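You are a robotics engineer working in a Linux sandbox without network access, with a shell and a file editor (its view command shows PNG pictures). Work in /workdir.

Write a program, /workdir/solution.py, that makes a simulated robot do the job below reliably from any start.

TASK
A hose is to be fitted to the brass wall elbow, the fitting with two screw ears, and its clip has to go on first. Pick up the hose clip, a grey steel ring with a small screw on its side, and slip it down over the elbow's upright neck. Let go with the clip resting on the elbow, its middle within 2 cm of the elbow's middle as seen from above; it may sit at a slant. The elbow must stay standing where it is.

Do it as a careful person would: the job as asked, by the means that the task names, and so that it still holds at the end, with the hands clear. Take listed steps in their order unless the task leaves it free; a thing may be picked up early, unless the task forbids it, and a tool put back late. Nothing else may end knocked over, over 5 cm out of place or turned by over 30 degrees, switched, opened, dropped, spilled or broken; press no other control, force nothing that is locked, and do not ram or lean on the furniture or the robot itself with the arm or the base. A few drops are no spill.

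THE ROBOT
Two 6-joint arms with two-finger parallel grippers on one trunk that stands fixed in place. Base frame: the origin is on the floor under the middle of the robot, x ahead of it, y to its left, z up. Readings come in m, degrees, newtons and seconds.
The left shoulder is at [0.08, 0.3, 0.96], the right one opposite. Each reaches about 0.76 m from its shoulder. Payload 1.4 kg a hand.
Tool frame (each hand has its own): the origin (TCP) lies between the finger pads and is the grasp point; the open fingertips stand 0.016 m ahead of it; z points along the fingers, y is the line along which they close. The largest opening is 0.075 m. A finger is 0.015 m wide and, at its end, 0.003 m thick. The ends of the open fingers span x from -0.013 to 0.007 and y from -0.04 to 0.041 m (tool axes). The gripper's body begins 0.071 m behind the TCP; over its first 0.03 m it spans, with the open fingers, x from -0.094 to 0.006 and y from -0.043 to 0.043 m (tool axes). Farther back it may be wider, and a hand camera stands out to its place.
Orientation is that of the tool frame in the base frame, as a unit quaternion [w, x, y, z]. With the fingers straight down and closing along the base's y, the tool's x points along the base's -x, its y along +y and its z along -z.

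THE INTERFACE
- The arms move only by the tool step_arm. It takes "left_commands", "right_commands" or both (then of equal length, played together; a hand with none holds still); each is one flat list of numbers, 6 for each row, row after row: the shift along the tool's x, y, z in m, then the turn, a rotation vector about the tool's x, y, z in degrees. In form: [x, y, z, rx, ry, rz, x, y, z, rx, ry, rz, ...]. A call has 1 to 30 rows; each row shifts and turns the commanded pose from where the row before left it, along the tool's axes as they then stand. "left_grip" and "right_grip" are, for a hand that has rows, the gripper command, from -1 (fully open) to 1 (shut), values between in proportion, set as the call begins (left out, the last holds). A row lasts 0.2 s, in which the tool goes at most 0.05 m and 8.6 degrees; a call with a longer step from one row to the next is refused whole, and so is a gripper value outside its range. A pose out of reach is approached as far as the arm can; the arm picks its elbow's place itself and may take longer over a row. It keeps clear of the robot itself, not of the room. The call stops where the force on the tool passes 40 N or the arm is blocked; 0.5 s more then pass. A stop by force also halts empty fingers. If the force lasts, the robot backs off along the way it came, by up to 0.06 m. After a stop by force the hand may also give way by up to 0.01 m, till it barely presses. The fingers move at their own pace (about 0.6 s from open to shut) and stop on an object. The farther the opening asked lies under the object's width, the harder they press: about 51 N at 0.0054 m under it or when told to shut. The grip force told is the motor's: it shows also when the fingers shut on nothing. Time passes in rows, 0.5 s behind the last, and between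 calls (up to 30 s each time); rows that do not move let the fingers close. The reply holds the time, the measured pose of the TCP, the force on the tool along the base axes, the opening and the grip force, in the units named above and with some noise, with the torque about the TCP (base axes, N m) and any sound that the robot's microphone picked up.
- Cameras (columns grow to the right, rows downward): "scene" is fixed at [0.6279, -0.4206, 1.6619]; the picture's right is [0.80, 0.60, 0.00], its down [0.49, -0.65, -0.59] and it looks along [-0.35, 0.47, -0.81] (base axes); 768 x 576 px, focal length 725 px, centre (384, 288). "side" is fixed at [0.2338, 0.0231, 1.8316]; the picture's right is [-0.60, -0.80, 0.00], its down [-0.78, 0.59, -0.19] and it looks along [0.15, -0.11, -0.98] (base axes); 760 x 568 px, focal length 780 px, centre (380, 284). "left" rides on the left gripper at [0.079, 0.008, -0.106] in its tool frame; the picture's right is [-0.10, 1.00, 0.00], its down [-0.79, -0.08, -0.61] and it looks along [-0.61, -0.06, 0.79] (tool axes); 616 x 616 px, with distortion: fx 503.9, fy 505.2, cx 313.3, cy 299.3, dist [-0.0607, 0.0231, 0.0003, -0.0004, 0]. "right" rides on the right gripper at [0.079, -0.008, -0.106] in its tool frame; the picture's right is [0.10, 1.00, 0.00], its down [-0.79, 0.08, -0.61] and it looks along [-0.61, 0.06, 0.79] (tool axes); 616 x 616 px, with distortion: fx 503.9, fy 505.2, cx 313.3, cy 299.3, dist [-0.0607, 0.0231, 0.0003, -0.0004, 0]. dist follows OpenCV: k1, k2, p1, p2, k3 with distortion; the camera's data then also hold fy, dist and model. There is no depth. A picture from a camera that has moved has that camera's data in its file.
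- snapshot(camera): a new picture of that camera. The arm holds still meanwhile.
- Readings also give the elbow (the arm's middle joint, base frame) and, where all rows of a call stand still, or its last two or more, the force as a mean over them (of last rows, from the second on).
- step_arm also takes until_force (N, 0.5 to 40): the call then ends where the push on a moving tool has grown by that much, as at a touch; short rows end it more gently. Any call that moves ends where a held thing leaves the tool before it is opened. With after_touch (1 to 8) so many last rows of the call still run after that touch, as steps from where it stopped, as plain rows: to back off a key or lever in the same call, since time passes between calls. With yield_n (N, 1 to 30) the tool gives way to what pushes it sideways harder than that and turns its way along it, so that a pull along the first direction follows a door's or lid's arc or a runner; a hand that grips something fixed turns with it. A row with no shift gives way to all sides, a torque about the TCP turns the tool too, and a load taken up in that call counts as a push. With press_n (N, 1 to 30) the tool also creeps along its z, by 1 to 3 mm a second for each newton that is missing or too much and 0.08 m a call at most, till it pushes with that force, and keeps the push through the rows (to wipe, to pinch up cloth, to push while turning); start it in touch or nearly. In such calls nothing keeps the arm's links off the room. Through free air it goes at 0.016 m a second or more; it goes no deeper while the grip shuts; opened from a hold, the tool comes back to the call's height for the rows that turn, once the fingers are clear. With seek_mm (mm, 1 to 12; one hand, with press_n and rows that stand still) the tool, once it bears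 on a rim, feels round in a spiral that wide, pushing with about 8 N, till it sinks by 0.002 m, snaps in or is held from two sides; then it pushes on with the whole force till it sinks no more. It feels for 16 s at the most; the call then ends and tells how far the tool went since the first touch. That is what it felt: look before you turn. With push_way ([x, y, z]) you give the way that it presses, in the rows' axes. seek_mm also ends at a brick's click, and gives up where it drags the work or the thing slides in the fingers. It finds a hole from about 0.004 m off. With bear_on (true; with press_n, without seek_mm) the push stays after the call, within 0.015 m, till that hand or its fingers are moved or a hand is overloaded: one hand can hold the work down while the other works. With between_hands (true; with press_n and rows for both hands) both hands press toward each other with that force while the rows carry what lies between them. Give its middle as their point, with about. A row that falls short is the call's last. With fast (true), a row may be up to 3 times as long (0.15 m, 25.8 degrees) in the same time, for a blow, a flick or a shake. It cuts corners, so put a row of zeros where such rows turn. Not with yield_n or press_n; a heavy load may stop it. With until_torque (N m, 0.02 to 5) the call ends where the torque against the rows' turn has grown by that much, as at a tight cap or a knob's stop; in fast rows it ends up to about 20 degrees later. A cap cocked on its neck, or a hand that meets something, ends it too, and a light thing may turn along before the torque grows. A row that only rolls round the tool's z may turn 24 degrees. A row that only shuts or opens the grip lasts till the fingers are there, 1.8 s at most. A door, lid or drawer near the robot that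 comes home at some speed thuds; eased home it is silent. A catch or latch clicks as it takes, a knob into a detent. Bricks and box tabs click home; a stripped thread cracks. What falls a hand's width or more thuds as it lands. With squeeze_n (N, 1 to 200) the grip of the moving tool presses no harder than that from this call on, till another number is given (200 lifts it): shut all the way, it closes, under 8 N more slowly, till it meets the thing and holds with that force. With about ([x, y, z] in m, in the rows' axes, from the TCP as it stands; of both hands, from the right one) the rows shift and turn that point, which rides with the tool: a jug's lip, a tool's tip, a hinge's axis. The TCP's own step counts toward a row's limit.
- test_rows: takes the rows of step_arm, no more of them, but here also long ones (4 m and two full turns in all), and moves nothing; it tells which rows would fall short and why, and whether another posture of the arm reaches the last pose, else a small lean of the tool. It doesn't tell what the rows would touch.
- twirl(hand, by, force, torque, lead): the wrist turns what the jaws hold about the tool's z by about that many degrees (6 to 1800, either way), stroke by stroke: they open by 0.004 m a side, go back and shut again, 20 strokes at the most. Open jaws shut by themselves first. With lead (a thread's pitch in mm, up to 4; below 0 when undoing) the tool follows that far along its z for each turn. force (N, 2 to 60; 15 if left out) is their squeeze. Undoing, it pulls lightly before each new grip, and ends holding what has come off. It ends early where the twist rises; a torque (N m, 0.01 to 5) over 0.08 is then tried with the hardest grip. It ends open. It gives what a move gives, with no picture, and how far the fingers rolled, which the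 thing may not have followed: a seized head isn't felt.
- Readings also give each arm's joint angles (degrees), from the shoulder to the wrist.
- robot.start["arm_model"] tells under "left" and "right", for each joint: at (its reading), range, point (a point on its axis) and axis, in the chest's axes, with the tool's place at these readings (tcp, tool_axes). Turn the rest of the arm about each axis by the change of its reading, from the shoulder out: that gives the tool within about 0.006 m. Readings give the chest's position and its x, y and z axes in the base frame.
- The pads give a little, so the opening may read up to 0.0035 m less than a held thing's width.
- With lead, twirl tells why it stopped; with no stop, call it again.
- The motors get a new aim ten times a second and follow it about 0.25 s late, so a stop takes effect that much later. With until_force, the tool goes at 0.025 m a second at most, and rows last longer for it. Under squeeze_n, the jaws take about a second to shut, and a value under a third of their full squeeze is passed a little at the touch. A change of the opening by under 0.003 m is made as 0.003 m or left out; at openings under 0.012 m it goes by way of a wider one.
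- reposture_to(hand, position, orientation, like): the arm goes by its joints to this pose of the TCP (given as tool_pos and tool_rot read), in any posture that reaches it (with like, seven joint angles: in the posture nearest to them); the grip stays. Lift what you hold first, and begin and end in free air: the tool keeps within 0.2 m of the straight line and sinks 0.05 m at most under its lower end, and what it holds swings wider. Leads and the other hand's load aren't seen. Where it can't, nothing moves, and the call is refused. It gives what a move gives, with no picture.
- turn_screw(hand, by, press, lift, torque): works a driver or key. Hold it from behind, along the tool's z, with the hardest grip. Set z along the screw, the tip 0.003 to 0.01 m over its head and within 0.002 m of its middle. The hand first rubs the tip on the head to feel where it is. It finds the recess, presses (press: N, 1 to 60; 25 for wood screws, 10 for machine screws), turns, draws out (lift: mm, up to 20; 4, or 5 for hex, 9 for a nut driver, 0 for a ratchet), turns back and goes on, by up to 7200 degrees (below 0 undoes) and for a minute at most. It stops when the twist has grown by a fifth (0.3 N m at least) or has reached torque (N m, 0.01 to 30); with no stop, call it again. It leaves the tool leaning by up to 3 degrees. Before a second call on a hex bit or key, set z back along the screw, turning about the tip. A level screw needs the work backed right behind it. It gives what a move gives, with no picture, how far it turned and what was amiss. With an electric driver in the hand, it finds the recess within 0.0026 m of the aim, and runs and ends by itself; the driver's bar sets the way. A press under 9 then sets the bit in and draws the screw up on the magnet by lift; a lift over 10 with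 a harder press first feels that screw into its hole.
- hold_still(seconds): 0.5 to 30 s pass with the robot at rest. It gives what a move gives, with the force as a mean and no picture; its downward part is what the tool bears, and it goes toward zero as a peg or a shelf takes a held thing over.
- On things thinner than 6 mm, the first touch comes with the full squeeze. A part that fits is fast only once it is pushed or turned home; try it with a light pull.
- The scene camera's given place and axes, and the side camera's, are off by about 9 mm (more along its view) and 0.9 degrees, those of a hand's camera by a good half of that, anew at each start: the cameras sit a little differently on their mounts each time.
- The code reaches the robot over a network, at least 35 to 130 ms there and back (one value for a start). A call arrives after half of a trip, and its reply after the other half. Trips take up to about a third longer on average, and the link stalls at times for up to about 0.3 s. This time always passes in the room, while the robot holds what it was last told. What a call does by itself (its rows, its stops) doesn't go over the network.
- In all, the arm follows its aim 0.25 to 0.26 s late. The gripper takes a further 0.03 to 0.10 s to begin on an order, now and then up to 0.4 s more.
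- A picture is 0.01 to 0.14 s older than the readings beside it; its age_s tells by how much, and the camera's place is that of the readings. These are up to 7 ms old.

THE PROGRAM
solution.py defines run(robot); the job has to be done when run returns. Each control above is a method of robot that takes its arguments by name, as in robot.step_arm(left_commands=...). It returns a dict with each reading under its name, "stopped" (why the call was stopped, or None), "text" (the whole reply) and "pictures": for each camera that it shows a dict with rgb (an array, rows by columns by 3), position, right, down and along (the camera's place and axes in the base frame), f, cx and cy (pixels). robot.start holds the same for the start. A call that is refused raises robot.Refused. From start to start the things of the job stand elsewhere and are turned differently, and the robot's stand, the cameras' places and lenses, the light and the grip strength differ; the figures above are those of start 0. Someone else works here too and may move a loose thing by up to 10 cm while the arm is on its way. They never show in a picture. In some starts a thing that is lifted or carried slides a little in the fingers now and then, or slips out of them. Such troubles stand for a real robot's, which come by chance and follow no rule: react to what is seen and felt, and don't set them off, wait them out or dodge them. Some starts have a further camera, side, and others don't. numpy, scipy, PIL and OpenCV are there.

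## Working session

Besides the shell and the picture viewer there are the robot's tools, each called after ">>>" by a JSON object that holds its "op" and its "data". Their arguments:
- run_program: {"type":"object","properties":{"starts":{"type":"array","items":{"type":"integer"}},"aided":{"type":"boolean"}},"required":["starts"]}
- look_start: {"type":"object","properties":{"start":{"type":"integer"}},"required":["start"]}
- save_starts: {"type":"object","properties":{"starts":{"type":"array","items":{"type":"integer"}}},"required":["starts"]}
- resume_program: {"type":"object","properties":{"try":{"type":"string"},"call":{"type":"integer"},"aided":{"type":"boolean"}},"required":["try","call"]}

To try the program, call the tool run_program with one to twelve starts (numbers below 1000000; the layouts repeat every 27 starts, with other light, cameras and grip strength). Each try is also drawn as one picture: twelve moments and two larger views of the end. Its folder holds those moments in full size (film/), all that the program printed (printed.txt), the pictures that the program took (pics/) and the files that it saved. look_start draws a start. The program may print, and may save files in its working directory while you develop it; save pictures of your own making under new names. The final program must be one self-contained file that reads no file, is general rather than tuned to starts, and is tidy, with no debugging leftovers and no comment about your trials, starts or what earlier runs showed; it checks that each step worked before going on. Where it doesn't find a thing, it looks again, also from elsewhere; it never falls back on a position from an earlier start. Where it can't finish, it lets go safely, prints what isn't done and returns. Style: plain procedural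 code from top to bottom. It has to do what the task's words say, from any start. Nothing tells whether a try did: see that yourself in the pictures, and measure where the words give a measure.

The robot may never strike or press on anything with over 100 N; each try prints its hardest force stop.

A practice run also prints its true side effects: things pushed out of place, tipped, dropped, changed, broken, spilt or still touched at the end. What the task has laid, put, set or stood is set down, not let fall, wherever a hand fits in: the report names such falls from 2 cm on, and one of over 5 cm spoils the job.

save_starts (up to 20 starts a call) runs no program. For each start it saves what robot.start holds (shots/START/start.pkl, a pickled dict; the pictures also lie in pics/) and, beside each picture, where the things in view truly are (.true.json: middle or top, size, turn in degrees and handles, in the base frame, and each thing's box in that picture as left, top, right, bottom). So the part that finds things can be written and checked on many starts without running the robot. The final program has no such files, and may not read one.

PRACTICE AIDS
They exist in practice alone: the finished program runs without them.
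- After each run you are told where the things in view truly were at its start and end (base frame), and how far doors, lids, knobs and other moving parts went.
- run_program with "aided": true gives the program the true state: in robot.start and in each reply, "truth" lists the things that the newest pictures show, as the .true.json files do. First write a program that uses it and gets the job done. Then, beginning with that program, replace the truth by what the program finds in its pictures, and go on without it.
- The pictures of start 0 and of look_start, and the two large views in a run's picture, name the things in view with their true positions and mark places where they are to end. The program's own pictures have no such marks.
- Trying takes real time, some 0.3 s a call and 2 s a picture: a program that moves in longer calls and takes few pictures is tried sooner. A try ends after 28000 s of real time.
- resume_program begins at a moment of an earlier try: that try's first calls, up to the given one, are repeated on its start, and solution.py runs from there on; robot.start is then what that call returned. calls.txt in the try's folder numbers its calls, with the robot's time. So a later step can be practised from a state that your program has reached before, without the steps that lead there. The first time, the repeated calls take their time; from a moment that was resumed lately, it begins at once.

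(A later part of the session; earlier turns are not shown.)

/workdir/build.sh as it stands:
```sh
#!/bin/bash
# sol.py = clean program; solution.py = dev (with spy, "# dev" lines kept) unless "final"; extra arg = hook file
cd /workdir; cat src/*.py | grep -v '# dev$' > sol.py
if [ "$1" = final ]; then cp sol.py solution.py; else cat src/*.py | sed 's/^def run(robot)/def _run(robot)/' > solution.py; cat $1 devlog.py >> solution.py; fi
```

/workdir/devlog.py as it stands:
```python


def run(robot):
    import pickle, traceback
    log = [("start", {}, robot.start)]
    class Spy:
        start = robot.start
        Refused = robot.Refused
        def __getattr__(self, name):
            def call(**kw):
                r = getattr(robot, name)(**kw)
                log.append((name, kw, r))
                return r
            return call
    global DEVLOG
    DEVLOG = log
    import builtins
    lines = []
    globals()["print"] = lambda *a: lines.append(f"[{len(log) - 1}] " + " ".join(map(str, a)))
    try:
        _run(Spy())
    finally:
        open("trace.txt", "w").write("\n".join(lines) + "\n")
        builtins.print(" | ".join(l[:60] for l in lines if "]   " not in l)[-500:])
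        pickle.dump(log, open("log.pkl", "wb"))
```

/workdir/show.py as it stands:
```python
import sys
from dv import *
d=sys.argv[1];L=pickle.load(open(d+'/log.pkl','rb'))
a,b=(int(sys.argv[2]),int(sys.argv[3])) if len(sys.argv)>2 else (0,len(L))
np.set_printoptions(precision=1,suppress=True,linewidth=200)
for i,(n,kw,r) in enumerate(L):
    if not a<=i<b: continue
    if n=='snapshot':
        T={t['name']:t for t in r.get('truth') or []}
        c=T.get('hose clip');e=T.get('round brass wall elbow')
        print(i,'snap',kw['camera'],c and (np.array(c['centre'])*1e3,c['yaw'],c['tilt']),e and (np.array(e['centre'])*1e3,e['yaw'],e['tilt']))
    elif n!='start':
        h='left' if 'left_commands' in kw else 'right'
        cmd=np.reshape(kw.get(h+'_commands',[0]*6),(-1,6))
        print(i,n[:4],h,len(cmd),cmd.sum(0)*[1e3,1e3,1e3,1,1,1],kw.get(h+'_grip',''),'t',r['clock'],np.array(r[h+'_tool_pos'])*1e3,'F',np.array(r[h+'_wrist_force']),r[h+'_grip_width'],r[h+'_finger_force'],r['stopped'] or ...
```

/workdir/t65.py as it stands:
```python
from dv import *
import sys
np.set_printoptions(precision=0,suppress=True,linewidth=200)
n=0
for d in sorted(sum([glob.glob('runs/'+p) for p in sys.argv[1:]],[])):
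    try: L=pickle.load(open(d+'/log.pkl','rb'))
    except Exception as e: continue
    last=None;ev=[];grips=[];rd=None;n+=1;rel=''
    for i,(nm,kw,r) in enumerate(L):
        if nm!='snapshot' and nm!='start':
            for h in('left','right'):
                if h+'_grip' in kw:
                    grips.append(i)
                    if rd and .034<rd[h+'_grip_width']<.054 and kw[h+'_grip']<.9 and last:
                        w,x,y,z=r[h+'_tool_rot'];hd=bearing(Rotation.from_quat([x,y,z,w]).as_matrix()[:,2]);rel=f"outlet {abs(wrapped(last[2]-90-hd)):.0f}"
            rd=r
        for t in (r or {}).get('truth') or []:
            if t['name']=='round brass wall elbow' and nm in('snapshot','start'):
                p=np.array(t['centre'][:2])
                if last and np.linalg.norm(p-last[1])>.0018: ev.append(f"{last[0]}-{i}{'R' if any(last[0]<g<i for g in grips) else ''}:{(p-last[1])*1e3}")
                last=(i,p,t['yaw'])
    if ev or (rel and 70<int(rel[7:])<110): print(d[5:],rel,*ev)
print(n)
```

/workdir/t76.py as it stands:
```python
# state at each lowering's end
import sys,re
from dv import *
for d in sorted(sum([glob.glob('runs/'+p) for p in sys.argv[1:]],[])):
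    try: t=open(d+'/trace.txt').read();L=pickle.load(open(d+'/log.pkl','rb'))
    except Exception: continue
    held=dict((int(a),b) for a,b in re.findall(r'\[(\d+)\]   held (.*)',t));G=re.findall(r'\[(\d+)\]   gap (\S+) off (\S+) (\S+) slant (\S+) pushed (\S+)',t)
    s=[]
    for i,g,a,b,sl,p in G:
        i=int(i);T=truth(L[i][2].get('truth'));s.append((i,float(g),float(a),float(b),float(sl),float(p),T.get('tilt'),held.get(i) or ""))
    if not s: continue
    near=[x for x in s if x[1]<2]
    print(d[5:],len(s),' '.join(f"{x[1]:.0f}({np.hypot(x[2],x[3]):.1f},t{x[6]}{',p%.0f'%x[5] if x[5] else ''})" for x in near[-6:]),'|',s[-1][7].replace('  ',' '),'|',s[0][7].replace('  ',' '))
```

>>> {"op": "run_program", "data": {"starts": [233,260], "aided": true}}

```text
start 233: the program ran to its end; ended at 207 s after 112 calls; force stops 0; side effects: none; picture: runs/027_start233/film.png
truly, at the start (base frame, m): hose clip middle [0.564, -0.268, 0.906], turned 36.0 degrees; round brass wall elbow middle [0.46, -0.245, 0.917], turned -130.0 degrees; left door of the right cupboard middle [0.429, -0.201, 0.505], turned to 0.0 degrees (shut 0.0, open 108.0); right door of the left cupboard middle [0.429, 0.201, 0.505], turned to 0.0 degrees (shut 0.0, open 108.0); copper coupling middle [0.725, -0.144, 0.909], turned -90.0 degrees; copper coupling middle [0.701, -0.088, 0.909], turned -67.0 degrees; short copper tube middle [0.516, -0.695, 0.912], turned -92.0 degrees
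truly, at the end (base frame, m): hose clip middle [0.437, -0.255, 0.919], turned -98.0 degrees; round brass wall elbow middle [0.438, -0.254, 0.917], turned -130.0 degrees; short copper tube middle [0.516, -0.695, 0.912], turned -92.0 degrees
truly, parts that move: left door of the right cupboard turns from 0 (shut) to 108 (open) degrees: 0 at the start, 0 to 0 on the way, 0 at the end; right door of the left cupboard turns from 0 (shut) to 108 (open) degrees: 0 at the start, 0 to 0 on the way, 0 at the end; scale power key slides from 0 (shut) to 2 (open) mm: -0 at the start, -0 to -0 on the way, -0 at the end; tare key slides from 0 (shut) to 2 (open) mm: -0 at the start, -0 to -0 on the way, -0 at the end; sample key slides from 0 (shut) to 2 (open) mm: -0 at the start, -0 to -0 on the way, -0 at the end
[10] Reaching for the clip with the right hand. | [34] The clip is not in the fingers. | [39] Reaching for the clip with the right hand. | [62] The clip is not in the fingers. | [67] Reaching for the clip with the right hand. | [111] The clip rests round the neck, 0 mm off its middle. | [112] Done.

start 260: the program ran to its end; ended at 182 s after 119 calls; force stops 0; side effects: none; picture: runs/027_start260/film.png
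truly, at the start (base frame, m): hose clip middle [0.564, -0.268, 0.906], turned 36.0 degrees; round brass wall elbow middle [0.46, -0.245, 0.917], turned -130.0 degrees; right door of the left cupboard middle [0.429, 0.201, 0.505], turned to 0.0 degrees (shut 0.0, open 108.0); left door of the right cupboard middle [0.429, -0.201, 0.505], turned to 0.0 degrees (shut 0.0, open 108.0); copper coupling middle [0.725, -0.144, 0.909], turned -90.0 degrees; copper coupling middle [0.701, -0.088, 0.909], turned -67.0 degrees; tee bin middle [0.735, 0.425, 0.926], turned -90.0 degrees; short copper tube middle [0.516, -0.695, 0.912], turned -92.0 degrees
truly, at the end (base frame, m): hose clip middle [0.461, -0.252, 0.917], turned 15.0 degrees; round brass wall elbow middle [0.458, -0.246, 0.917], turned -130.0 degrees; short copper tube middle [0.516, -0.695, 0.912], turned -92.0 degrees
truly, parts that move: right door of the left cupboard turns from 0 (shut) to 108 (open) degrees: 0 at the start, 0 to 0 on the way, 0 at the end; left door of the right cupboard turns from 0 (shut) to 108 (open) degrees: 0 at the start, 0 to 0 on the way, 0 at the end; scale power key slides from 0 (shut) to 2 (open) mm: -0 at the start, -0 to -0 on the way, -0 at the end; tare key slides from 0 (shut) to 2 (open) mm: -0 at the start, -0 to -0 on the way, -0 at the end
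[10] Reaching for the clip with the right hand. | [39] The clip is not in the fingers. | [44] Reaching for the clip with the right hand. | [69] The clip is not in the fingers. | [74] Reaching for the clip with the right hand. | [118] The clip rests round the neck, 0 mm off its middle. | [119] Done.
```

```bash
cd /workdir && export OMP_NUM_THREADS=1; python t65.py '027*'; sed -n 9,80p runs/027_start233/trace.txt; python show.py runs/027_start233 60 113 | cut -c1-170
```

```text
027_start233 outlet 133 26-37R:[-22.  -9.]
2
[34]   TOSS 1
[34] The clip is not in the fingers.
[39] Reaching for the clip with the right hand.
[39]   at [ 0.665 -0.24 ] 40 172
[41]   fingertips 67.2 mm over the counter, 15.4 mm off the way, score 0.46
[43]   fingertips 50.8 mm over the counter, 11.2 mm off the way, score 0.49
[45]   fingertips 34.9 mm over the counter, 4.6 mm off the way, score 0.51
[48]   fingertips 26.7 mm over the counter, 3.6 mm off the way, score 0.50
[50]   fingertips 17.1 mm over the counter, 0.1 mm off the way, score 0.50
[52]   fingertips 1.0 mm over the counter, 1.3 mm off the way, score 0.47
[62]   TOSS 2
[62] The clip is not in the fingers.
[67] Reaching for the clip with the right hand.
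[67]   at [ 0.652 -0.304] 37 212
[69]   fingertips 66.6 mm over the counter, 10.1 mm off the way, score 0.48
[71]   fingertips 47.8 mm over the counter, 3.1 mm off the way, score 0.56
[74]   fingertips 28.2 mm over the counter, 2.6 mm off the way, score 0.61
[76]   fingertips 16.1 mm over the counter, 4.3 mm off the way, score 0.59
[78]   fingertips 13.9 mm over the counter, 2.7 mm off the way, score 0.60
[80]   fingertips 8.7 mm over the counter, 1.1 mm off the way, score 0.60
[82]   fingertips 1.3 mm over the counter, 0.2 mm off the way, score 0.54
[87]   held 0.46 [-0.1 -0.   0.1] 1
[89]   held 0.42 [-0.3 -0.1  0.3] 2
[91]   held 0.44 [-0.3 -0.1  0.4] 2
[91]   gap 18.8 off 4.1 -1.8 slant 0.2 pushed 0.0 score 0.53
[93]   held 0.44 [-0.4 -0.   0.5] 1
[93]   gap 10.8 off -1.7 -1.6 slant 0.2 pushed 0.0 score 0.48
[95]   held 0.44 [-0.4 -0.   0.5] 0
[95]   gap 6.6 off 0.1 -1.6 slant 0.6 pushed 0.0 score 0.46
[97]   held 0.44 [-0.5 -0.1  0.6] 0
[97]   gap 6.4 off -0.7 0.5 slant 0.5 pushed 0.0 score 0.48
[99]   held 0.46 [-0.6 -0.1  0.8] 1
[99]   gap 4.5 off -0.3 0.5 slant 0.8 pushed 0.0 score 0.41
[101]   held 0.47 [-0.8 -0.1  1.1] 0
[101]   gap -0.1 off 0.1 0.6 slant 0.6 pushed 0.0 score 0.48
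[103]   held 0.44 [-0.9 -0.1  1.3] 0
[103]   gap -6.1 off -0.7 0.6 slant 2.8 pushed 0.0 score 0.43
[105]   held 0.42 [-1.  -0.1  1.3] 1
[105]   gap -11.9 off -0.6 0.5 slant 2.2 pushed 0.0 score 0.44
[111] The clip rests round the neck, 0 mm off its middle.
[111]   score 0.42
[112] Done.
60 step right 9 [ -3.2 -17.9 -31.4   0.3  -0.1   0.6]  t 119.0 [ 551.  -212.2  989.2] F [ 4.5  2.  -1.3] 0.06 0.0 
61 step right 5 [-10.4 -43.3  -1.6   0.3  -0.1   0.7]  t 120.6 [ 550.2 -212.9 1029.9] F [ 0.9  0.1 -3.3] 0.06 0.0 
62 step right 3 [0. 0. 0. 0. 0. 0.] 1.0 t 124.3 [ 550.2 -212.9 1031.7] F [ 0.3 -0.3 -1.2] 0.0 28.4 
63 step right 3 [0. 0. 0. 0. 0. 0.] -0.7066666666666668 t 125.9 [ 550.2 -212.7 1031.8] F [-0.2 -0.8 -2.5] 0.0638 0.1 
64 step right 3 [0. 0. 0. 0. 0. 0.] -1.0 t 127.3 [ 550.2 -212.7 1031.8] F [ 0.2 -0.3 -1.5] 0.0747 0.0 
65 snap side (array([ 645., -293.,  906.]), -124.0, 0) (array([ 438., -254.,  917.]), -130.0, 0)
66 step right 17 [ 17.6 -75.4  28.4 -56.1  14.8  54.5]  t 132.0 [ 561.6 -295.1 1072.5] F [1.9 1.4 0.8] 0.0747 0.0 
67 snap right (array([ 645., -293.,  906.]), -124.0, 0) (array([ 438., -254.,  917.]), -130.0, 0)
68 step right 3 [19.5 -3.7 43.8  1.8 -5.2  5.2]  t 137.3 [ 580.4 -298.3 1019.6] F [8.5 1.1 2.9] 0.0747 0.1 
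69 snap right (array([ 645., -293.,  906.]), -124.0, 0) (array([ 438., -254.,  917.]), -130.0, 0)
70 step right 9 [-9.3  1.4 49.7 -0.1  0.6 -0.2]  t 143.8 [ 617.2 -298.8  998.7] F [-7.4  0.5 -2.8] 0.0747 0.2 
71 snap right (array([ 645., -293.,  906.]), -124.0, 0) (array([ 438., -254.,  917.]), -130.0, 0)
72 step right 3 [0. 0. 0. 0. 0. 0.] -0.7066666666666668 t 145.6 [ 616.9 -298.9  997.8] F [-6.2  0.5 -2.4] 0.0648 0.0 
73 step right 7 [-3.3  1.7 31.7  0.  -0.   0. ]  t 147.5 [ 642.5 -298.9  978.7] F [-13.3  -0.3  -4.3] 0.0648 0.1 
74 snap right (array([ 645., -293.,  906.]), -124.0, 0) (array([ 438., -254.,  917.]), -130.0, 0)
75 step right 4 [11.9  3.8 12.6  0.1  0.8  0. ]  t 149.3 [ 643.3 -296.5  966.1] F [ 2.1 -0.2  2.1] 0.0648 0.0 
76 snap right (array([ 645., -293.,  906.]), -124.0, 0) (array([ 438., -254.,  917.]), -130.0, 0)
77 step right 2 [-5.   2.9  0.  -0.  -0.1  0. ]  t 150.6 [ 646.4 -295.7  963.9] F [-7.6 -1.5 -2.2] 0.0648 0.0 
78 snap right (array([ 645., -293.,  906.]), -124.0, 0) (array([ 438., -254.,  917.]), -130.0, 0)
79 step right 3 [ 6.6  2.4  6.5  0.   0.1 -0. ]  t 152.1 [ 648.  -292.   958.5] F [1.4 0.4 3.4] 0.0648 0.0 
80 snap right (array([ 645., -293.,  906.]), -124.0, 0) (array([ 438., -254.,  917.]), -130.0, 0)
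81 step right 2 [-6.6 -0.7 -7.9 -0.1 -1.4  0. ]  t 153.5 [ 646.4 -292.7  952.7] F [ 4.2 -0.8 -0.1] 0.0648 0.2 
82 snap right (array([ 645., -293.,  906.]), -124.0, 0) (array([ 438., -254.,  917.]), -130.0, 0)
83 step right 3 [0. 0. 0. 0. 0. 0.] 1.0 t 156.2 [ 647.1 -293.3  953.1] F [ 1.  -0.6  0.7] 0.041 23.2 
84 hold right 1 [0. 0. 0. 0. 0. 0.]  t 157.6 [ 647.1 -293.3  953.2] F [ 1.8 -0.2 -0.4] 0.041 22.8 
85 snap right (array([ 645., -293.,  906.]), -124.0, 0) (array([ 438., -254.,  917.]), -130.0, 0)
86 step right 7 [-28.1  -0.4 -61.9  -0.   -0.1   0. ]  t 164.2 [ 622.1 -293.  1012.2] F [ 1.6 -0.8 -2.4] 0.041 23.6 
87 snap right (array([ 620., -293.,  964.]), -124.0, 1) (array([ 438., -254.,  917.]), -130.0, 0)
88 step right 10 [ 119.5   52.4 -116.6   -7.9   -0.6  -10.3]  t 167.1 [ 451.6 -248.8 1016.8] F [5.2 1.6 2.4] 0.041 23.2 
89 snap right (array([ 455., -252.,  973.]), -112.0, 1) (array([ 438., -254.,  917.]), -130.0, 0)
90 step right 3 [25.7  0.3 -8.8  1.  -2.1  0.5]  t 175.6 [ 428.  -249.6 1003.8] F [ 0.  -0.6  0.7] 0.041 23.7 
91 snap right (array([ 433., -254.,  958.]), -112.0, 3) (array([ 438., -254.,  917.]), -130.0, 0)
92 step right 4 [ 8.5 -2.9 14.8 -0.2  1.4 -0.3]  t 185.0 [ 433.5 -249.8  995.3] F [-1.1  0.1  2.1] 0.041 23.3 
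93 snap right (array([ 438., -253.,  950.]), -112.0, 3) (array([ 438., -254.,  917.]), -130.0, 0)
94 step right 3 [-1.2 -1.6 -4.4  0.  -1.2  0. ]  t 186.6 [ 432.5 -251.5  992.1] F [4.4 1.4 0.6] 0.041 22.8 
95 snap right (array([ 437., -253.,  945.]), -112.0, 3) (array([ 438., -254.,  917.]), -130.0, 0)
96 step right 2 [ 4.4 -1.5  4.6 -0.   0.5 -0. ]  t 187.9 [ 433.3 -253.9  991.1] F [-2.3  0.   0.5] 0.041 23.5 
97 snap right (array([ 438., -255.,  945.]), -112.0, 3) (array([ 438., -254.,  917.]), -130.0, 0)
98 step right 2 [ 2.2  0.9  1.   0.  -0.1  0. ]  t 189.2 [ 432.6 -253.2  989.2] F [-0.7 -0.2  1.8] 0.041 23.0 
99 snap right (array([ 437., -255.,  943.]), -112.0, 3) (array([ 438., -254.,  917.]), -130.0, 0)
100 step right 3 [4.1 0.7 3.5 0.  0.2 0. ]  t 190.8 [ 431.9 -253.6  984.8] F [-0.7 -0.1  2. ] 0.041 23.8 
101 snap right (array([ 437., -255.,  939.]), -112.0, 4) (array([ 438., -254.,  917.]), -130.0, 0)
102 step right 3 [4.3 0.6 4.1 0.  0.3 0. ]  t 192.3 [ 432.4 -252.6  978.9] F [ 0.1 -0.6  1.9] 0.041 23.2 
103 snap right (array([ 437., -255.,  933.]), -112.0, 4) (array([ 438., -254.,  917.]), -130.0, 0)
104 step right 3 [ 4.3  0.7  2.9 -0.   0.   0. ]  t 193.8 [ 431.1 -251.6  973.6] F [ 0.1 -0.6  1. ] 0.041 23.0 
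105 snap right (array([ 436., -256.,  928.]), -112.0, 3) (array([ 438., -254.,  917.]), -130.0, 0)
106 step right 2 [-5.6 -0.1 -4.   0.  -0.4  0. ]  t 195.2 [ 431.2 -252.   974.4] F [-3.2  0.3 -3. ] 0.041 23.3 
107 step right 3 [0. 0. 0. 0. 0. 0.] -0.7066666666666668 t 196.5 [ 432.8 -251.6  976. ] F [ 0.1  0.4 -0.5] 0.064 0.1 
108 step right 4 [-30.6  -0.7 -28.1   0.   -0.9   0. ]  t 197.9 [ 432.3 -252.2 1011.6] F [-0.1 -0.1 -3.1] 0.064 0.0 
109 step right 3 [0. 0. 0. 0. 0. 0.] -1.0 t 199.2 [ 431.9 -251.8 1011.9] F [ 0.8 -1.  -1.3] 0.075 0.0 
110 step right 5 [ 20.6   1.  -18.5   0.3  17.2   0.1]  t 200.8 [ 404.4 -254.7 1018.4] F [-2.2 -1.6 -3. ] 0.075 0.1 
111 snap right (array([ 437., -255.,  919.]), -98.0, 27) (array([ 438., -254.,  917.]), -130.0, 0)
112 step right 6 [100.9 -91.8 -90.2   6.    6.3  18.8]  t 206.6 [ 274.6 -348.5 1048.2] F [2.8 0.1 1. ] 0.075 0.1 
```

```bash
cd /workdir && ./build.sh; cp -r src src_v5
```

```text
(no output)
```

>>> {"op": "run_program", "data": {"starts": [246,248,250,252,254,255,256,258,261,264,266,269], "aided": true}}

```text
start 246: the program ran to its end; ended at 97 s after 58 calls; force stops 0; side effects: none; picture: runs/028_start246/film.png
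truly, at the start (base frame, m): hose clip middle [0.472, 0.122, 0.906], turned -79.0 degrees; round brass wall elbow middle [0.617, 0.194, 0.917], turned -7.0 degrees; right door of the left cupboard middle [0.429, 0.251, 0.505], turned to 0.0 degrees (shut 0.0, open 108.0); left door of the right cupboard middle [0.429, -0.151, 0.505], turned to 0.0 degrees (shut 0.0, open 108.0); tube tray middle [0.53, -0.66, 0.911], turned -90.0 degrees; scale power key middle [0.735, -0.38, 0.947], slid to -0.0 (shut 0.0, open 0.002)
truly, at the end (base frame, m): hose clip middle [0.614, 0.197, 0.919], turned -86.0 degrees; round brass wall elbow middle [0.617, 0.194, 0.917], turned -7.0 degrees; short copper tube middle [0.516, -0.645, 0.912], turned -92.0 degrees; short copper tube middle [0.488, -0.68, 0.912], turned -88.0 degrees; tube tray middle [0.53, -0.66, 0.911], turned -90.0 degrees; long copper tube middle [0.572, -0.66, 0.912], turned -90.0 degrees
truly, parts that move: right door of the left cupboard turns from 0 (shut) to 108 (open) degrees: 0 at the start, 0 to 0 on the way, 0 at the end; left door of the right cupboard turns from 0 (shut) to 108 (open) degrees: 0 at the start, 0 to 0 on the way, 0 at the end; scale power key slides from 0 (shut) to 2 (open) mm: -0 at the start, -0 to -0 on the way, -0 at the end
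[10] Reaching for the clip with the left hand. | [57] The clip rests round the neck, 1 mm off its middle. | [58] Done.

start 248: the program ran to its end; ended at 88 s after 51 calls; force stops 0; side effects: none; picture: runs/028_start248/film.png
truly, at the start (base frame, m): hose clip middle [0.653, -0.308, 0.906], turned -169.0 degrees; round brass wall elbow middle [0.591, -0.084, 0.917], turned -114.0 degrees; left door of the right cupboard middle [0.479, -0.201, 0.505], turned to 0.0 degrees (shut 0.0, open 108.0); right door of the left cupboard middle [0.479, 0.201, 0.505], turned to 0.0 degrees (shut 0.0, open 108.0); copper coupling middle [0.775, -0.144, 0.909], turned -90.0 degrees; scale power key middle [0.785, -0.43, 0.947], slid to -0.0 (shut 0.0, open 0.002); copper coupling middle [0.751, -0.088, 0.909], turned -67.0 degrees; copper coupling middle [0.773, -0.12, 0.909], turned 178.0 degrees; copper coupling middle [0.739, -0.053, 0.909], turned -113.0 degrees; copper coupling middle [0.81, -0.194, 0.909], turned -93.0 degrees; copper coupling middle [0.774, -0.097, 0.909], turned -90.0 degrees; copper coupling middle [0.797, -0.147, 0.909], turned -71.0 degrees; tare key middle [0.785, -0.475, 0.947], slid to -0.0 (shut 0.0, open 0.002); short copper tube middle [0.566, -0.695, 0.912], turned -92.0 degrees; copper coupling middle [0.757, -0.059, 0.909], turned -111.0 degrees; copper slip coupling middle [0.819, -0.167, 0.909], turned -163.0 degrees
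truly, at the end (base frame, m): hose clip middle [0.592, -0.082, 0.92], turned -161.0 degrees; round brass wall elbow middle [0.591, -0.084, 0.917], turned -114.0 degrees
truly, parts that move: left door of the right cupboard turns from 0 (shut) to 108 (open) degrees: 0 at the start, 0 to 0 on the way, 0 at the end; right door of the left cupboard turns from 0 (shut) to 108 (open) degrees: 0 at the start, 0 to 0 on the way, 0 at the end; scale power key slides from 0 (shut) to 2 (open) mm: -0 at the start, -0 to -0 on the way, -0 at the end; tare key slides from 0 (shut) to 2 (open) mm: -0 at the start, -0 to -0 on the way, -0 at the end; sample key slides from 0 (shut) to 2 (open) mm: -0 at the start, -0 to -0 on the way, -0 at the end
[11] Reaching for the clip with the right hand. | [50] The clip rests round the neck, 2 mm off its middle. | [51] Done.

start 250: the program ran to its end; ended at 115 s after 74 calls; force stops 0; side effects: none; picture: runs/028_start250/film.png
truly, at the start (base frame, m): hose clip middle [0.543, -0.098, 0.906], turned 2.0 degrees; round brass wall elbow middle [0.481, -0.014, 0.917], turned -12.0 degrees; left door of the right cupboard middle [0.429, -0.251, 0.505], turned to 0.0 degrees (shut 0.0, open 108.0); right door of the left cupboard middle [0.429, 0.151, 0.505], turned to 0.0 degrees (shut 0.0, open 108.0); copper coupling middle [0.701, -0.138, 0.909], turned -67.0 degrees; copper coupling middle [0.689, -0.103, 0.909], turned -113.0 degrees; copper coupling middle [0.725, -0.194, 0.909], turned -90.0 degrees; copper coupling middle [0.723, -0.17, 0.909], turned 178.0 degrees; tee bin middle [0.735, 0.375, 0.926], turned -90.0 degrees; copper coupling middle [0.724, -0.147, 0.909], turned -90.0 degrees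; copper coupling middle [0.707, -0.109, 0.909], turned -111.0 degrees
truly, at the end (base frame, m): hose clip middle [0.485, -0.013, 0.92], turned 45.0 degrees; round brass wall elbow middle [0.481, -0.013, 0.917], turned -12.0 degrees; bench rag middle [0.516, 0.708, 0.901], its own corners [[0.413, 0.842, 0.901], [0.409, 0.585, 0.901], [0.611, 0.578, 0.901], [0.616, 0.834, 0.902]], 100% lying open
truly, parts that move: left door of the right cupboard turns from 0 (shut) to 108 (open) degrees: 0 at the start, 0 to 0 on the way, 0 at the end; right door of the left cupboard turns from 0 (shut) to 108 (open) degrees: 0 at the start, 0 to 0 on the way, 0 at the end
[11] Reaching for the clip with the right hand. | [73] The clip rests round the neck, 1 mm off its middle. | [74] Done.

start 252: the program ran to its end; ended at 89 s after 61 calls; force stops 0; side effects: none; picture: runs/028_start252/film.png
truly, at the start (base frame, m): hose clip middle [0.492, 0.077, 0.906], turned 139.0 degrees; round brass wall elbow middle [0.606, 0.266, 0.917], turned 149.0 degrees; right door of the left cupboard middle [0.479, 0.201, 0.505], turned to 0.0 degrees (shut 0.0, open 108.0); left door of the right cupboard middle [0.479, -0.201, 0.505], turned to 0.0 degrees (shut 0.0, open 108.0); copper coupling middle [0.775, -0.144, 0.909], turned -90.0 degrees; tee bin middle [0.785, 0.425, 0.926], turned -90.0 degrees; copper coupling middle [0.751, -0.088, 0.909], turned -67.0 degrees; copper coupling middle [0.773, -0.12, 0.909], turned 178.0 degrees; copper coupling middle [0.739, -0.053, 0.909], turned -113.0 degrees; copper coupling middle [0.81, -0.194, 0.909], turned -93.0 degrees; copper coupling middle [0.774, -0.097, 0.909], turned -90.0 degrees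; copper coupling middle [0.797, -0.147, 0.909], turned -71.0 degrees; copper coupling middle [0.757, -0.059, 0.909], turned -111.0 degrees; copper slip coupling middle [0.819, -0.167, 0.909], turned -163.0 degrees; copper coupling middle [0.775, -0.066, 0.909], turned -112.0 degrees; copper coupling middle [0.816, -0.144, 0.909], turned -73.0 degrees
truly, at the end (base frame, m): hose clip middle [0.604, 0.268, 0.919], turned -178.0 degrees; round brass wall elbow middle [0.606, 0.266, 0.917], turned 149.0 degrees
truly, parts that move: right door of the left cupboard turns from 0 (shut) to 108 (open) degrees: 0 at the start, 0 to 0 on the way, 0 at the end; left door of the right cupboard turns from 0 (shut) to 108 (open) degrees: 0 at the start, 0 to 0 on the way, 0 at the end
[10] Reaching for the clip with the left hand. | [60] The clip rests round the neck, 1 mm off its middle. | [61] Done.

start 254: the program ran to its end; ended at 142 s after 80 calls; force stops 0; side effects: none; picture: runs/028_start254/film.png
truly, at the start (base frame, m): hose clip middle [0.579, -0.073, 0.906], turned -3.0 degrees; round brass wall elbow middle [0.5, 0.121, 0.917], turned -158.0 degrees; left door of the right cupboard middle [0.429, -0.201, 0.505], turned to 0.0 degrees (shut 0.0, open 108.0); right door of the left cupboard middle [0.429, 0.201, 0.505], turned to 0.0 degrees (shut 0.0, open 108.0); copper coupling middle [0.725, -0.144, 0.909], turned -90.0 degrees; tee bin middle [0.735, 0.425, 0.926], turned -90.0 degrees; copper coupling middle [0.701, -0.088, 0.909], turned -67.0 degrees
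truly, at the end (base frame, m): hose clip middle [0.499, 0.114, 0.917], turned -25.0 degrees; round brass wall elbow middle [0.5, 0.121, 0.917], turned -158.0 degrees
truly, parts that move: left door of the right cupboard turns from 0 (shut) to 108 (open) degrees: 0 at the start, 0 to 0 on the way, 0 at the end; right door of the left cupboard turns from 0 (shut) to 108 (open) degrees: 0 at the start, 0 to 0 on the way, 0 at the end
[10] Reaching for the clip with the right hand. | [79] The clip rests round the neck, 1 mm off its middle. | [80] Done.

start 255: the program ran to its end; ended at 113 s after 71 calls; force stops 0; side effects: none; picture: runs/028_start255/film.png
truly, at the start (base frame, m): hose clip middle [0.571, -0.162, 0.906], turned -41.0 degrees; round brass wall elbow middle [0.543, -0.065, 0.917], turned 107.0 degrees; left door of the right cupboard middle [0.429, -0.201, 0.505], turned to 0.0 degrees (shut 0.0, open 108.0); right door of the left cupboard middle [0.429, 0.201, 0.505], turned to 0.0 degrees (shut 0.0, open 108.0); copper coupling middle [0.725, -0.144, 0.909], turned -90.0 degrees; tee bin middle [0.735, 0.425, 0.926], turned -90.0 degrees; copper coupling middle [0.701, -0.088, 0.909], turned -67.0 degrees; short copper tube middle [0.516, -0.695, 0.912], turned -92.0 degrees
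truly, at the end (base frame, m): hose clip middle [0.542, -0.069, 0.919], turned 24.0 degrees; round brass wall elbow middle [0.543, -0.065, 0.917], turned 107.0 degrees; short copper tube middle [0.516, -0.695, 0.912], turned -92.0 degrees
truly, parts that move: left door of the right cupboard turns from 0 (shut) to 108 (open) degrees: 0 at the start, 0 to 0 on the way, 0 at the end; right door of the left cupboard turns from 0 (shut) to 108 (open) degrees: 0 at the start, 0 to 0 on the way, 0 at the end; scale power key slides from 0 (shut) to 2 (open) mm: -0 at the start, -0 to -0 on the way, -0 at the end
[11] Reaching for the clip with the right hand. | [15] The clip is not where it was, or the way to it is block | [16] Reaching for the clip with the right hand. | [18] The clip is not where it was, or the way to it is block | [18] Reaching for the clip with the right hand. | [70] The clip rests round the neck, 3 mm off its middle. | [71] Done.

start 256: the program ran to its end; ended at 113 s after 62 calls; force stops 0; side effects: none; picture: runs/028_start256/film.png
truly, at the start (base frame, m): hose clip middle [0.524, -0.189, 0.906], turned 172.0 degrees; round brass wall elbow middle [0.501, 0.092, 0.917], turned 91.0 degrees; left door of the right cupboard middle [0.429, -0.201, 0.505], turned to 0.0 degrees (shut 0.0, open 108.0); right door of the left cupboard middle [0.429, 0.201, 0.505], turned to 0.0 degrees (shut 0.0, open 108.0); copper coupling middle [0.725, -0.144, 0.909], turned -90.0 degrees; short copper tube middle [0.516, -0.695, 0.912], turned -92.0 degrees; copper coupling middle [0.701, -0.088, 0.909], turned -67.0 degrees; tee bin middle [0.735, 0.425, 0.926], turned -90.0 degrees
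truly, at the end (base frame, m): hose clip middle [0.495, 0.095, 0.917], turned -137.0 degrees; round brass wall elbow middle [0.501, 0.092, 0.917], turned 90.0 degrees; short copper tube middle [0.516, -0.695, 0.912], turned -92.0 degrees
truly, parts that move: left door of the right cupboard turns from 0 (shut) to 108 (open) degrees: 0 at the start, 0 to 0 on the way, 0 at the end; right door of the left cupboard turns from 0 (shut) to 108 (open) degrees: 0 at the start, 0 to 0 on the way, 0 at the end; scale power key slides from 0 (shut) to 2 (open) mm: -0 at the start, -0 to -0 on the way, -0 at the end
[11] Reaching for the clip with the right hand. | [61] The clip rests round the neck, 2 mm off its middle. | [62] Done.

start 258: the program ran to its end; ended at 146 s after 73 calls; force stops 0; side effects: none; picture: runs/028_start258/film.png
truly, at the start (base frame, m): hose clip middle [0.573, -0.066, 0.906], turned -130.0 degrees; round brass wall elbow middle [0.498, 0.077, 0.917], turned 46.0 degrees; left door of the right cupboard middle [0.429, -0.201, 0.505], turned to 0.0 degrees (shut 0.0, open 108.0); right door of the left cupboard middle [0.429, 0.201, 0.505], turned to 0.0 degrees (shut 0.0, open 108.0); tee bin middle [0.735, 0.425, 0.926], turned -90.0 degrees; copper coupling middle [0.725, -0.144, 0.909], turned -90.0 degrees; copper coupling middle [0.701, -0.088, 0.909], turned -67.0 degrees
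truly, at the end (base frame, m): hose clip middle [0.494, 0.079, 0.917], turned -89.0 degrees; round brass wall elbow middle [0.5, 0.078, 0.917], turned 44.0 degrees; short copper tube middle [0.516, -0.695, 0.912], turned -92.0 degrees
truly, parts that move: left door of the right cupboard turns from 0 (shut) to 108 (open) degrees: 0 at the start, 0 to 0 on the way, 0 at the end; right door of the left cupboard turns from 0 (shut) to 108 (open) degrees: 0 at the start, 0 to 0 on the way, 0 at the end
[10] Reaching for the clip with the right hand. | [15] The clip is not where it was, or the way to it is block | [17] Reaching for the clip with the right hand. | [72] The clip rests round the neck, 1 mm off its middle. | [73] Done.

start 261: the program ran to its end; ended at 118 s after 67 calls; force stops 0; side effects: none; picture: runs/028_start261/film.png
truly, at the start (base frame, m): hose clip middle [0.57, -0.022, 0.906], turned 130.0 degrees; round brass wall elbow middle [0.442, 0.07, 0.917], turned 167.0 degrees; right door of the left cupboard middle [0.429, 0.201, 0.505], turned to 0.0 degrees (shut 0.0, open 108.0); left door of the right cupboard middle [0.429, -0.201, 0.505], turned to 0.0 degrees (shut 0.0, open 108.0); copper coupling middle [0.725, -0.144, 0.909], turned -90.0 degrees; short copper tube middle [0.516, -0.695, 0.912], turned -92.0 degrees; copper coupling middle [0.701, -0.088, 0.909], turned -67.0 degrees; tee bin middle [0.735, 0.425, 0.926], turned -90.0 degrees
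truly, at the end (base frame, m): hose clip middle [0.444, 0.071, 0.92], turned 149.0 degrees; round brass wall elbow middle [0.442, 0.071, 0.917], turned 167.0 degrees; short copper tube middle [0.516, -0.695, 0.912], turned -92.0 degrees
truly, parts that move: right door of the left cupboard turns from 0 (shut) to 108 (open) degrees: 0 at the start, 0 to 0 on the way, 0 at the end; left door of the right cupboard turns from 0 (shut) to 108 (open) degrees: 0 at the start, 0 to 0 on the way, 0 at the end
[13] Reaching for the clip with the right hand. | [66] The clip rests round the neck, 1 mm off its middle. | [67] Done.

start 264: the program ran to its end; ended at 109 s after 69 calls; force stops 0; side effects: none; picture: runs/028_start264/film.png
truly, at the start (base frame, m): hose clip middle [0.439, 0.12, 0.906], turned -66.0 degrees; round brass wall elbow middle [0.6, 0.208, 0.917], turned -104.0 degrees; right door of the left cupboard middle [0.429, 0.251, 0.505], turned to 0.0 degrees (shut 0.0, open 108.0); left door of the right cupboard middle [0.429, -0.151, 0.505], turned to 0.0 degrees (shut 0.0, open 108.0); scale power key middle [0.735, -0.38, 0.947], slid to -0.0 (shut 0.0, open 0.002)
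truly, at the end (base frame, m): hose clip middle [0.599, 0.207, 0.919], turned -73.0 degrees; round brass wall elbow middle [0.6, 0.208, 0.917], turned -104.0 degrees; short copper tube middle [0.516, -0.645, 0.912], turned -92.0 degrees; short copper tube middle [0.488, -0.68, 0.912], turned -88.0 degrees; tube tray middle [0.53, -0.66, 0.911], turned -90.0 degrees; long copper tube middle [0.544, -0.666, 0.912], turned -89.0 degrees; long copper tube middle [0.572, -0.66, 0.912], turned -90.0 degrees
truly, parts that move: right door of the left cupboard turns from 0 (shut) to 108 (open) degrees: 0 at the start, 0 to 0 on the way, 0 at the end; left door of the right cupboard turns from 0 (shut) to 108 (open) degrees: 0 at the start, 0 to 0 on the way, 0 at the end; scale power key slides from 0 (shut) to 2 (open) mm: -0 at the start, -0 to -0 on the way, -0 at the end
[10] Reaching for the clip with the left hand. | [68] The clip rests round the neck, 4 mm off its middle. | [69] Done.

start 266: the program ran to its end; ended at 159 s after 93 calls; force stops 0; side effects: none; picture: runs/028_start266/film.png
truly, at the start (base frame, m): hose clip middle [0.559, -0.213, 0.906], turned 10.0 degrees; round brass wall elbow middle [0.433, 0.047, 0.917], turned 132.0 degrees; right door of the left cupboard middle [0.429, 0.201, 0.505], turned to 0.0 degrees (shut 0.0, open 108.0); left door of the right cupboard middle [0.429, -0.201, 0.505], turned to 0.0 degrees (shut 0.0, open 108.0); copper coupling middle [0.725, -0.144, 0.909], turned -90.0 degrees; copper coupling middle [0.701, -0.088, 0.909], turned -67.0 degrees; tee bin middle [0.735, 0.425, 0.926], turned -90.0 degrees
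truly, at the end (base frame, m): hose clip middle [0.434, 0.042, 0.918], turned 34.0 degrees; round brass wall elbow middle [0.433, 0.047, 0.917], turned 132.0 degrees; short copper tube middle [0.516, -0.695, 0.912], turned -92.0 degrees
truly, parts that move: right door of the left cupboard turns from 0 (shut) to 108 (open) degrees: 0 at the start, 0 to 0 on the way, 0 at the end; left door of the right cupboard turns from 0 (shut) to 108 (open) degrees: 0 at the start, 0 to 0 on the way, 0 at the end; scale power key slides from 0 (shut) to 2 (open) mm: -0 at the start, -0 to -0 on the way, -0 at the end; tare key slides from 0 (shut) to 2 (open) mm: -0 at the start, -0 to -0 on the way, -0 at the end
[11] Reaching for the clip with the right hand. | [15] The clip is not where it was, or the way to it is block | [16] Reaching for the clip with the right hand. | [38] The clip is not in the fingers. | [44] Reaching for the clip with the right hand. | [92] The clip rests round the neck, 1 mm off its middle. | [93] Done.

start 269: the program ran to its end; ended at 444 s after 211 calls; force stops 0; side effects: none; picture: runs/028_start269/film.png
truly, at the start (base frame, m): hose clip middle [0.574, 0.037, 0.906], turned -44.0 degrees; round brass wall elbow middle [0.489, 0.125, 0.917], turned -147.0 degrees; right door of the left cupboard middle [0.479, 0.251, 0.505], turned to 0.0 degrees (shut 0.0, open 108.0); scale power key middle [0.785, -0.38, 0.947], slid to -0.0 (shut 0.0, open 0.002); tube tray middle [0.58, -0.66, 0.911], turned -90.0 degrees; left door of the right cupboard middle [0.479, -0.151, 0.505], turned to 0.0 degrees (shut 0.0, open 108.0); tee bin middle [0.785, 0.475, 0.926], turned -90.0 degrees; copper coupling middle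 [0.775, -0.094, 0.909], turned -90.0 degrees; copper coupling middle [0.773, -0.07, 0.909], turned 178.0 degrees; copper coupling middle [0.751, -0.038, 0.909], turned -67.0 degrees; copper coupling middle [0.81, -0.144, 0.909], turned -93.0 degrees; copper slip coupling middle [0.768, 0.047, 0.909], turned -110.0 degrees
truly, at the end (base frame, m): hose clip middle [0.489, 0.118, 0.916], turned -14.0 degrees; round brass wall elbow middle [0.489, 0.125, 0.917], turned -147.0 degrees
truly, parts that move: right door of the left cupboard turns from 0 (shut) to 108 (open) degrees: 0 at the start, 0 to 0 on the way, 0 at the end; scale power key slides from 0 (shut) to 2 (open) mm: -0 at the start, -0 to -0 on the way, -0 at the end; left door of the right cupboard turns from 0 (shut) to 108 (open) degrees: 0 at the start, 0 to 0 on the way, 0 at the end
[10] Reaching for the clip with the right hand. | [33] The clip is not in the fingers. | [42] Reaching for the clip with the right hand. | [106] The clip cannot be fitted as it is held; setting it do | [124] Reaching for the clip with the right hand. | [148] The clip cannot be fitted as it is held; setting it do | [165] Reaching for the clip with the left hand. | [210] The clip rests round the neck, 1 mm off its middle. | [211] Done.
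```

```bash
cd /workdir && export OMP_NUM_THREADS=1; python t65.py '028*'; python t76.py '028_*'; sed -n 10,150p runs/028_start269/trace.txt | cut -c1-110
```

```text
028_start246 outlet 87
028_start258 outlet 88
12
028_start246 8 -0(0.7,t2) -1(0.9,t3,p3) -4(0.6,t3) -12(0.6,t2) | 0.45 [-0.3 -0.  0.5] 0 | 0.51 [-0. -0.  0.1] 0
028_start248 7 -2(1.2,t2) -4(1.2,t2,p3) -10(0.7,t2) -13(0.9,t2) | 0.4 [-0.1 -0.  0.1] 2 | 0.42 [-0. -0.1 -0. ] 1
028_start250 15 -0(1.4,t3) 2(0.9,t3) -2(1.7,t3) -4(1.1,t3,p3) -11(0.4,t3) -12(0.9,t3,p1) | 0.42 [-0.3 0.  0.3] 4 | 0.46 [-0.1 -0. -0. ] 1
028_start252 12 1(0.6,t2) -4(1.7,t2) -7(0.8,t2) -11(0.9,t2) -11(0.9,t2,p2) -11(0.9,t2,p5) | 0.46 [-0.  0.1 -0.1] 1 | 0.45 [-0.1 0.  0.1] 2
028_start254 17 -1(2.0,t7) -1(2.5,t7) -1(0.6,t7) -3(0.8,t8) -8(1.3,t7) -13(2.2,t8) | 0.3 [-0.6 0.2 0.7] 1 | 0.42 [-0.3 0.1 0.4] 1
028_start255 12 2(1.1,t3) -0(0.7,t3) -2(0.3,t3,p2) -5(0.4,t3) -10(1.3,t3) -13(1.5,t3) | 0.45 [-0.1 0.  0.1] 4 | 0.51 [ 0. -0. -0.1] 1
028_start256 10 0(1.9,t1) -2(0.8,t1) -9(0.4,t1) -13(1.7,t1) | 0.35 [ 0.1 -0.2 -0.3] 1 | 0.42 [ 0.1 -0.1 -0.3] 0
028_start258 11 1(1.6,t2) 0(1.3,t3,p2) -4(1.5,t2) -10(1.3,t2) -11(1.3,t2,p3) -12(0.5,t2,p4) | 0.29 [ 0.2 0.1 -0.6] 1 | 0.36 [ 0.1 0.1 -0.4] 0
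028_start261 10 0(0.4,t2) -5(1.4,t2) -9(0.4,t2) -11(1.5,t2) -12(1.9,t2,p2) | 0.37 [-0.1 -0.1 0.4] 1 | 0.41 [-0.1 0.  0. ] 1
028_start264 16 2(1.5,t10) 1(1.8,t9) -6(1.0,t9) -7(0.6,t10,p4) -8(0.5,t10,p8) -9(0.6,t8,p12) | 0.43 [ 0.5 -0.1 1.4] 8 | 0.42 [0.8 0. 1.3] 11
028_start266 9 -0(1.2,t3) 1(0.7,t3) 1(0.8,t3,p3) -7(1.3,t3) -13(1.2,t3) | 0.41 [0.2 0. 1. ] 3 | 0.42 [ 0.2 -0.  0.8] 2
028_start269 20 0(0.3,t2) -3(0.8,t2) -9(1.2,t2) -13(1.0,t2) | 0.54 [-0.  0.  0.1] 0 | 0.31 [ 2.7 -0. -0.4] 6
[28]   fingertips 2.0 mm over the counter, 0.6 mm off the way, score 0.51
[33] The clip is not in the fingers.
[42] Reaching for the clip with the right hand.
[42]   at [0.59 0.05] 49 162
[45]   fingertips 70.2 mm over the counter, 26.3 mm off the way, score 0.38
[47]   fingertips 58.2 mm over the counter, 29.0 mm off the way, score 0.40
[49]   fingertips 40.9 mm over the counter, 2.4 mm off the way, score 0.41
[52]   fingertips 26.4 mm over the counter, 3.7 mm off the way, score 0.43
[54]   fingertips 17.2 mm over the counter, 0.5 mm off the way, score 0.44
[56]   fingertips 9.6 mm over the counter, 0.6 mm off the way, score 0.45
[58]   fingertips 6.5 mm over the counter, 0.7 mm off the way, score 0.44
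[60]   fingertips 3.4 mm over the counter, 0.7 mm off the way, score 0.41
[62]   fingertips 2.1 mm over the counter, 0.8 mm off the way, score 0.39
[68]   held 0.38 [ 2.8 -0.2 -0.5] 6
[70]   held 0.33 [ 2.7 -0.2 -0.5] 6
[72]   held 0.31 [ 2.7 -0.  -0.4] 6
[72]   gap 21.8 off 5.2 -0.3 slant 0.3 pushed 0.0 score 0.44
[74]   held 0.33 [ 2.6 -0.1 -0.3] 6
[74]   gap 14.7 off 0.4 -0.1 slant 0.4 pushed 0.0 score 0.41
[76]   held 0.32 [ 2.6 -0.1 -0.2] 6
[76]   gap 11.3 off -0.6 -0.1 slant 0.3 pushed 0.0 score 0.37
[78]   held 0.31 [ 2.4 -0.1 -0.1] 7
[80]   held 0.31 [ 2.5 -0.1 -0.1] 7
[82]   held 0.32 [ 2.4 -0.1 -0.1] 7
[82]   gap 21.4 off 5.5 0.4 slant 0.8 pushed 0.0 score 0.45
[84]   held 0.33 [ 2.4 -0.1 -0. ] 6
[84]   gap 15.8 off 0.5 0.5 slant 0.5 pushed 0.0 score 0.43
[86]   held 0.33 [ 2.4 -0.1 -0. ] 7
[86]   gap 12.6 off -0.6 0.4 slant 0.1 pushed 0.0 score 0.39
[88]   held 0.31 [ 2.4 -0.1  0. ] 7
[88]   gap 5.5 off 0.7 0.5 slant 0.8 pushed 0.0 score 0.34
[90]   held 0.32 [ 2.4 -0.1 -0. ] 7
[90]   gap 2.5 off -0.3 0.3 slant 0.3 pushed 0.0 score 0.33
[92]   held 0.32 [ 2.5 -0.1 -0.1] 7
[95]   held 0.34 [ 2.5 -0.1 -0.1] 6
[97]   held 0.34 [ 2.5 -0.2 -0.1] 6
[97]   gap 30.6 off 4.5 1.1 slant 0.2 pushed 0.0 score 0.47
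[99]   held 0.33 [ 2.4 -0.1 -0.1] 6
[99]   gap 18.3 off 2.4 0.5 slant 0.5 pushed 0.0 score 0.44
[101]   held 0.32 [ 2.5 -0.1 -0.1] 7
[101]   gap 11.7 off 0.6 -0.5 slant 0.2 pushed 0.0 score 0.39
[103]   held 0.29 [ 2.4 -0.1 -0.1] 7
[103]   gap 6.9 off -0.1 -0.6 slant 0.6 pushed 0.0 score 0.35
[105]   held 0.28 [ 2.3 -0.1  0. ] 7
[106] The clip cannot be fitted as it is held; setting it down.
[124] Reaching for the clip with the right hand.
[124]   at [0.589 0.054] 46 167
[127]   fingertips 68.1 mm over the counter, 26.8 mm off the way, score 0.42
[129]   fingertips 56.9 mm over the counter, 25.8 mm off the way, score 0.44
[131]   fingertips 41.4 mm over the counter, 4.4 mm off the way, score 0.41
[134]   fingertips 33.8 mm over the counter, 5.2 mm off the way, score 0.41
[136]   fingertips 27.8 mm over the counter, 2.4 mm off the way, score 0.41
[138]   fingertips 15.0 mm over the counter, 0.8 mm off the way, score 0.45
[140]   fingertips 7.9 mm over the counter, 0.5 mm off the way, score 0.48
[142]   fingertips 2.6 mm over the counter, 0.1 mm off the way, score 0.48
[148]   held None None None
[148] The clip cannot be fitted as it is held; setting it down.
[165] Reaching for the clip with the left hand.
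[165]   at [0.586 0.059] 34 90
[167]   fingertips 84.3 mm over the counter, 1.8 mm off the way, score 0.67
[169]   fingertips 45.1 mm over the counter, 3.7 mm off the way, score 0.72
[172]   fingertips 24.1 mm over the counter, 1.9 mm off the way, score 0.76
[174]   fingertips 14.1 mm over the counter, 1.4 mm off the way, score 0.73
[176]   fingertips 7.9 mm over the counter, 0.3 mm off the way, score 0.73
[178]   fingertips 5.6 mm over the counter, 0.2 mm off the way, score 0.72
[180]   fingertips 3.0 mm over the counter, 0.2 mm off the way, score 0.71
[186]   held 0.69 [-0. -0.  0.] 0
[188]   held 0.69 [ 0. -0. -0.] 1
[190]   held 0.7 [ 0.  -0.  -0.1] 0
[190]   gap 25.2 off 4.2 -1.5 slant 0.4 pushed 0.0 score 0.58
[192]   held 0.69 [ 0.1 -0.  -0.1] 0
[192]   gap 12.6 off 0.8 -0.7 slant 0.2 pushed 0.0 score 0.54
[194]   held 0.69 [ 0.1 -0.  -0.1] 0
[194]   gap 8.0 off -0.2 -0.0 slant 0.4 pushed 0.0 score 0.49
[196]   held 0.7 [ 0.1 -0.  -0.1] 0
[196]   gap 5.0 off 0.1 0.0 slant 0.1 pushed 0.0 score 0.50
[198]   held 0.69 [ 0.1 -0.  -0.1] 0
[198]   gap 0.1 off -0.1 0.3 slant 0.5 pushed 0.0 score 0.49
[200]   held 0.67 [ 0.  -0.  -0.1] 0
[200]   gap -3.4 off 0.7 0.3 slant 0.4 pushed 0.0 score 0.49
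[202]   held 0.68 [ 0.  0. -0.] 0
[202]   gap -8.7 off -1.1 0.4 slant 0.4 pushed 0.0 score 0.47
[204]   held 0.54 [-0.   0.   0.1] 0
[204]   gap -12.6 off -1.0 0.2 slant 0.2 pushed 0.0 score 0.50
[210] The clip rests round the neck, 1 mm off its middle.
[210]   score 0.45
[211] Done.
```

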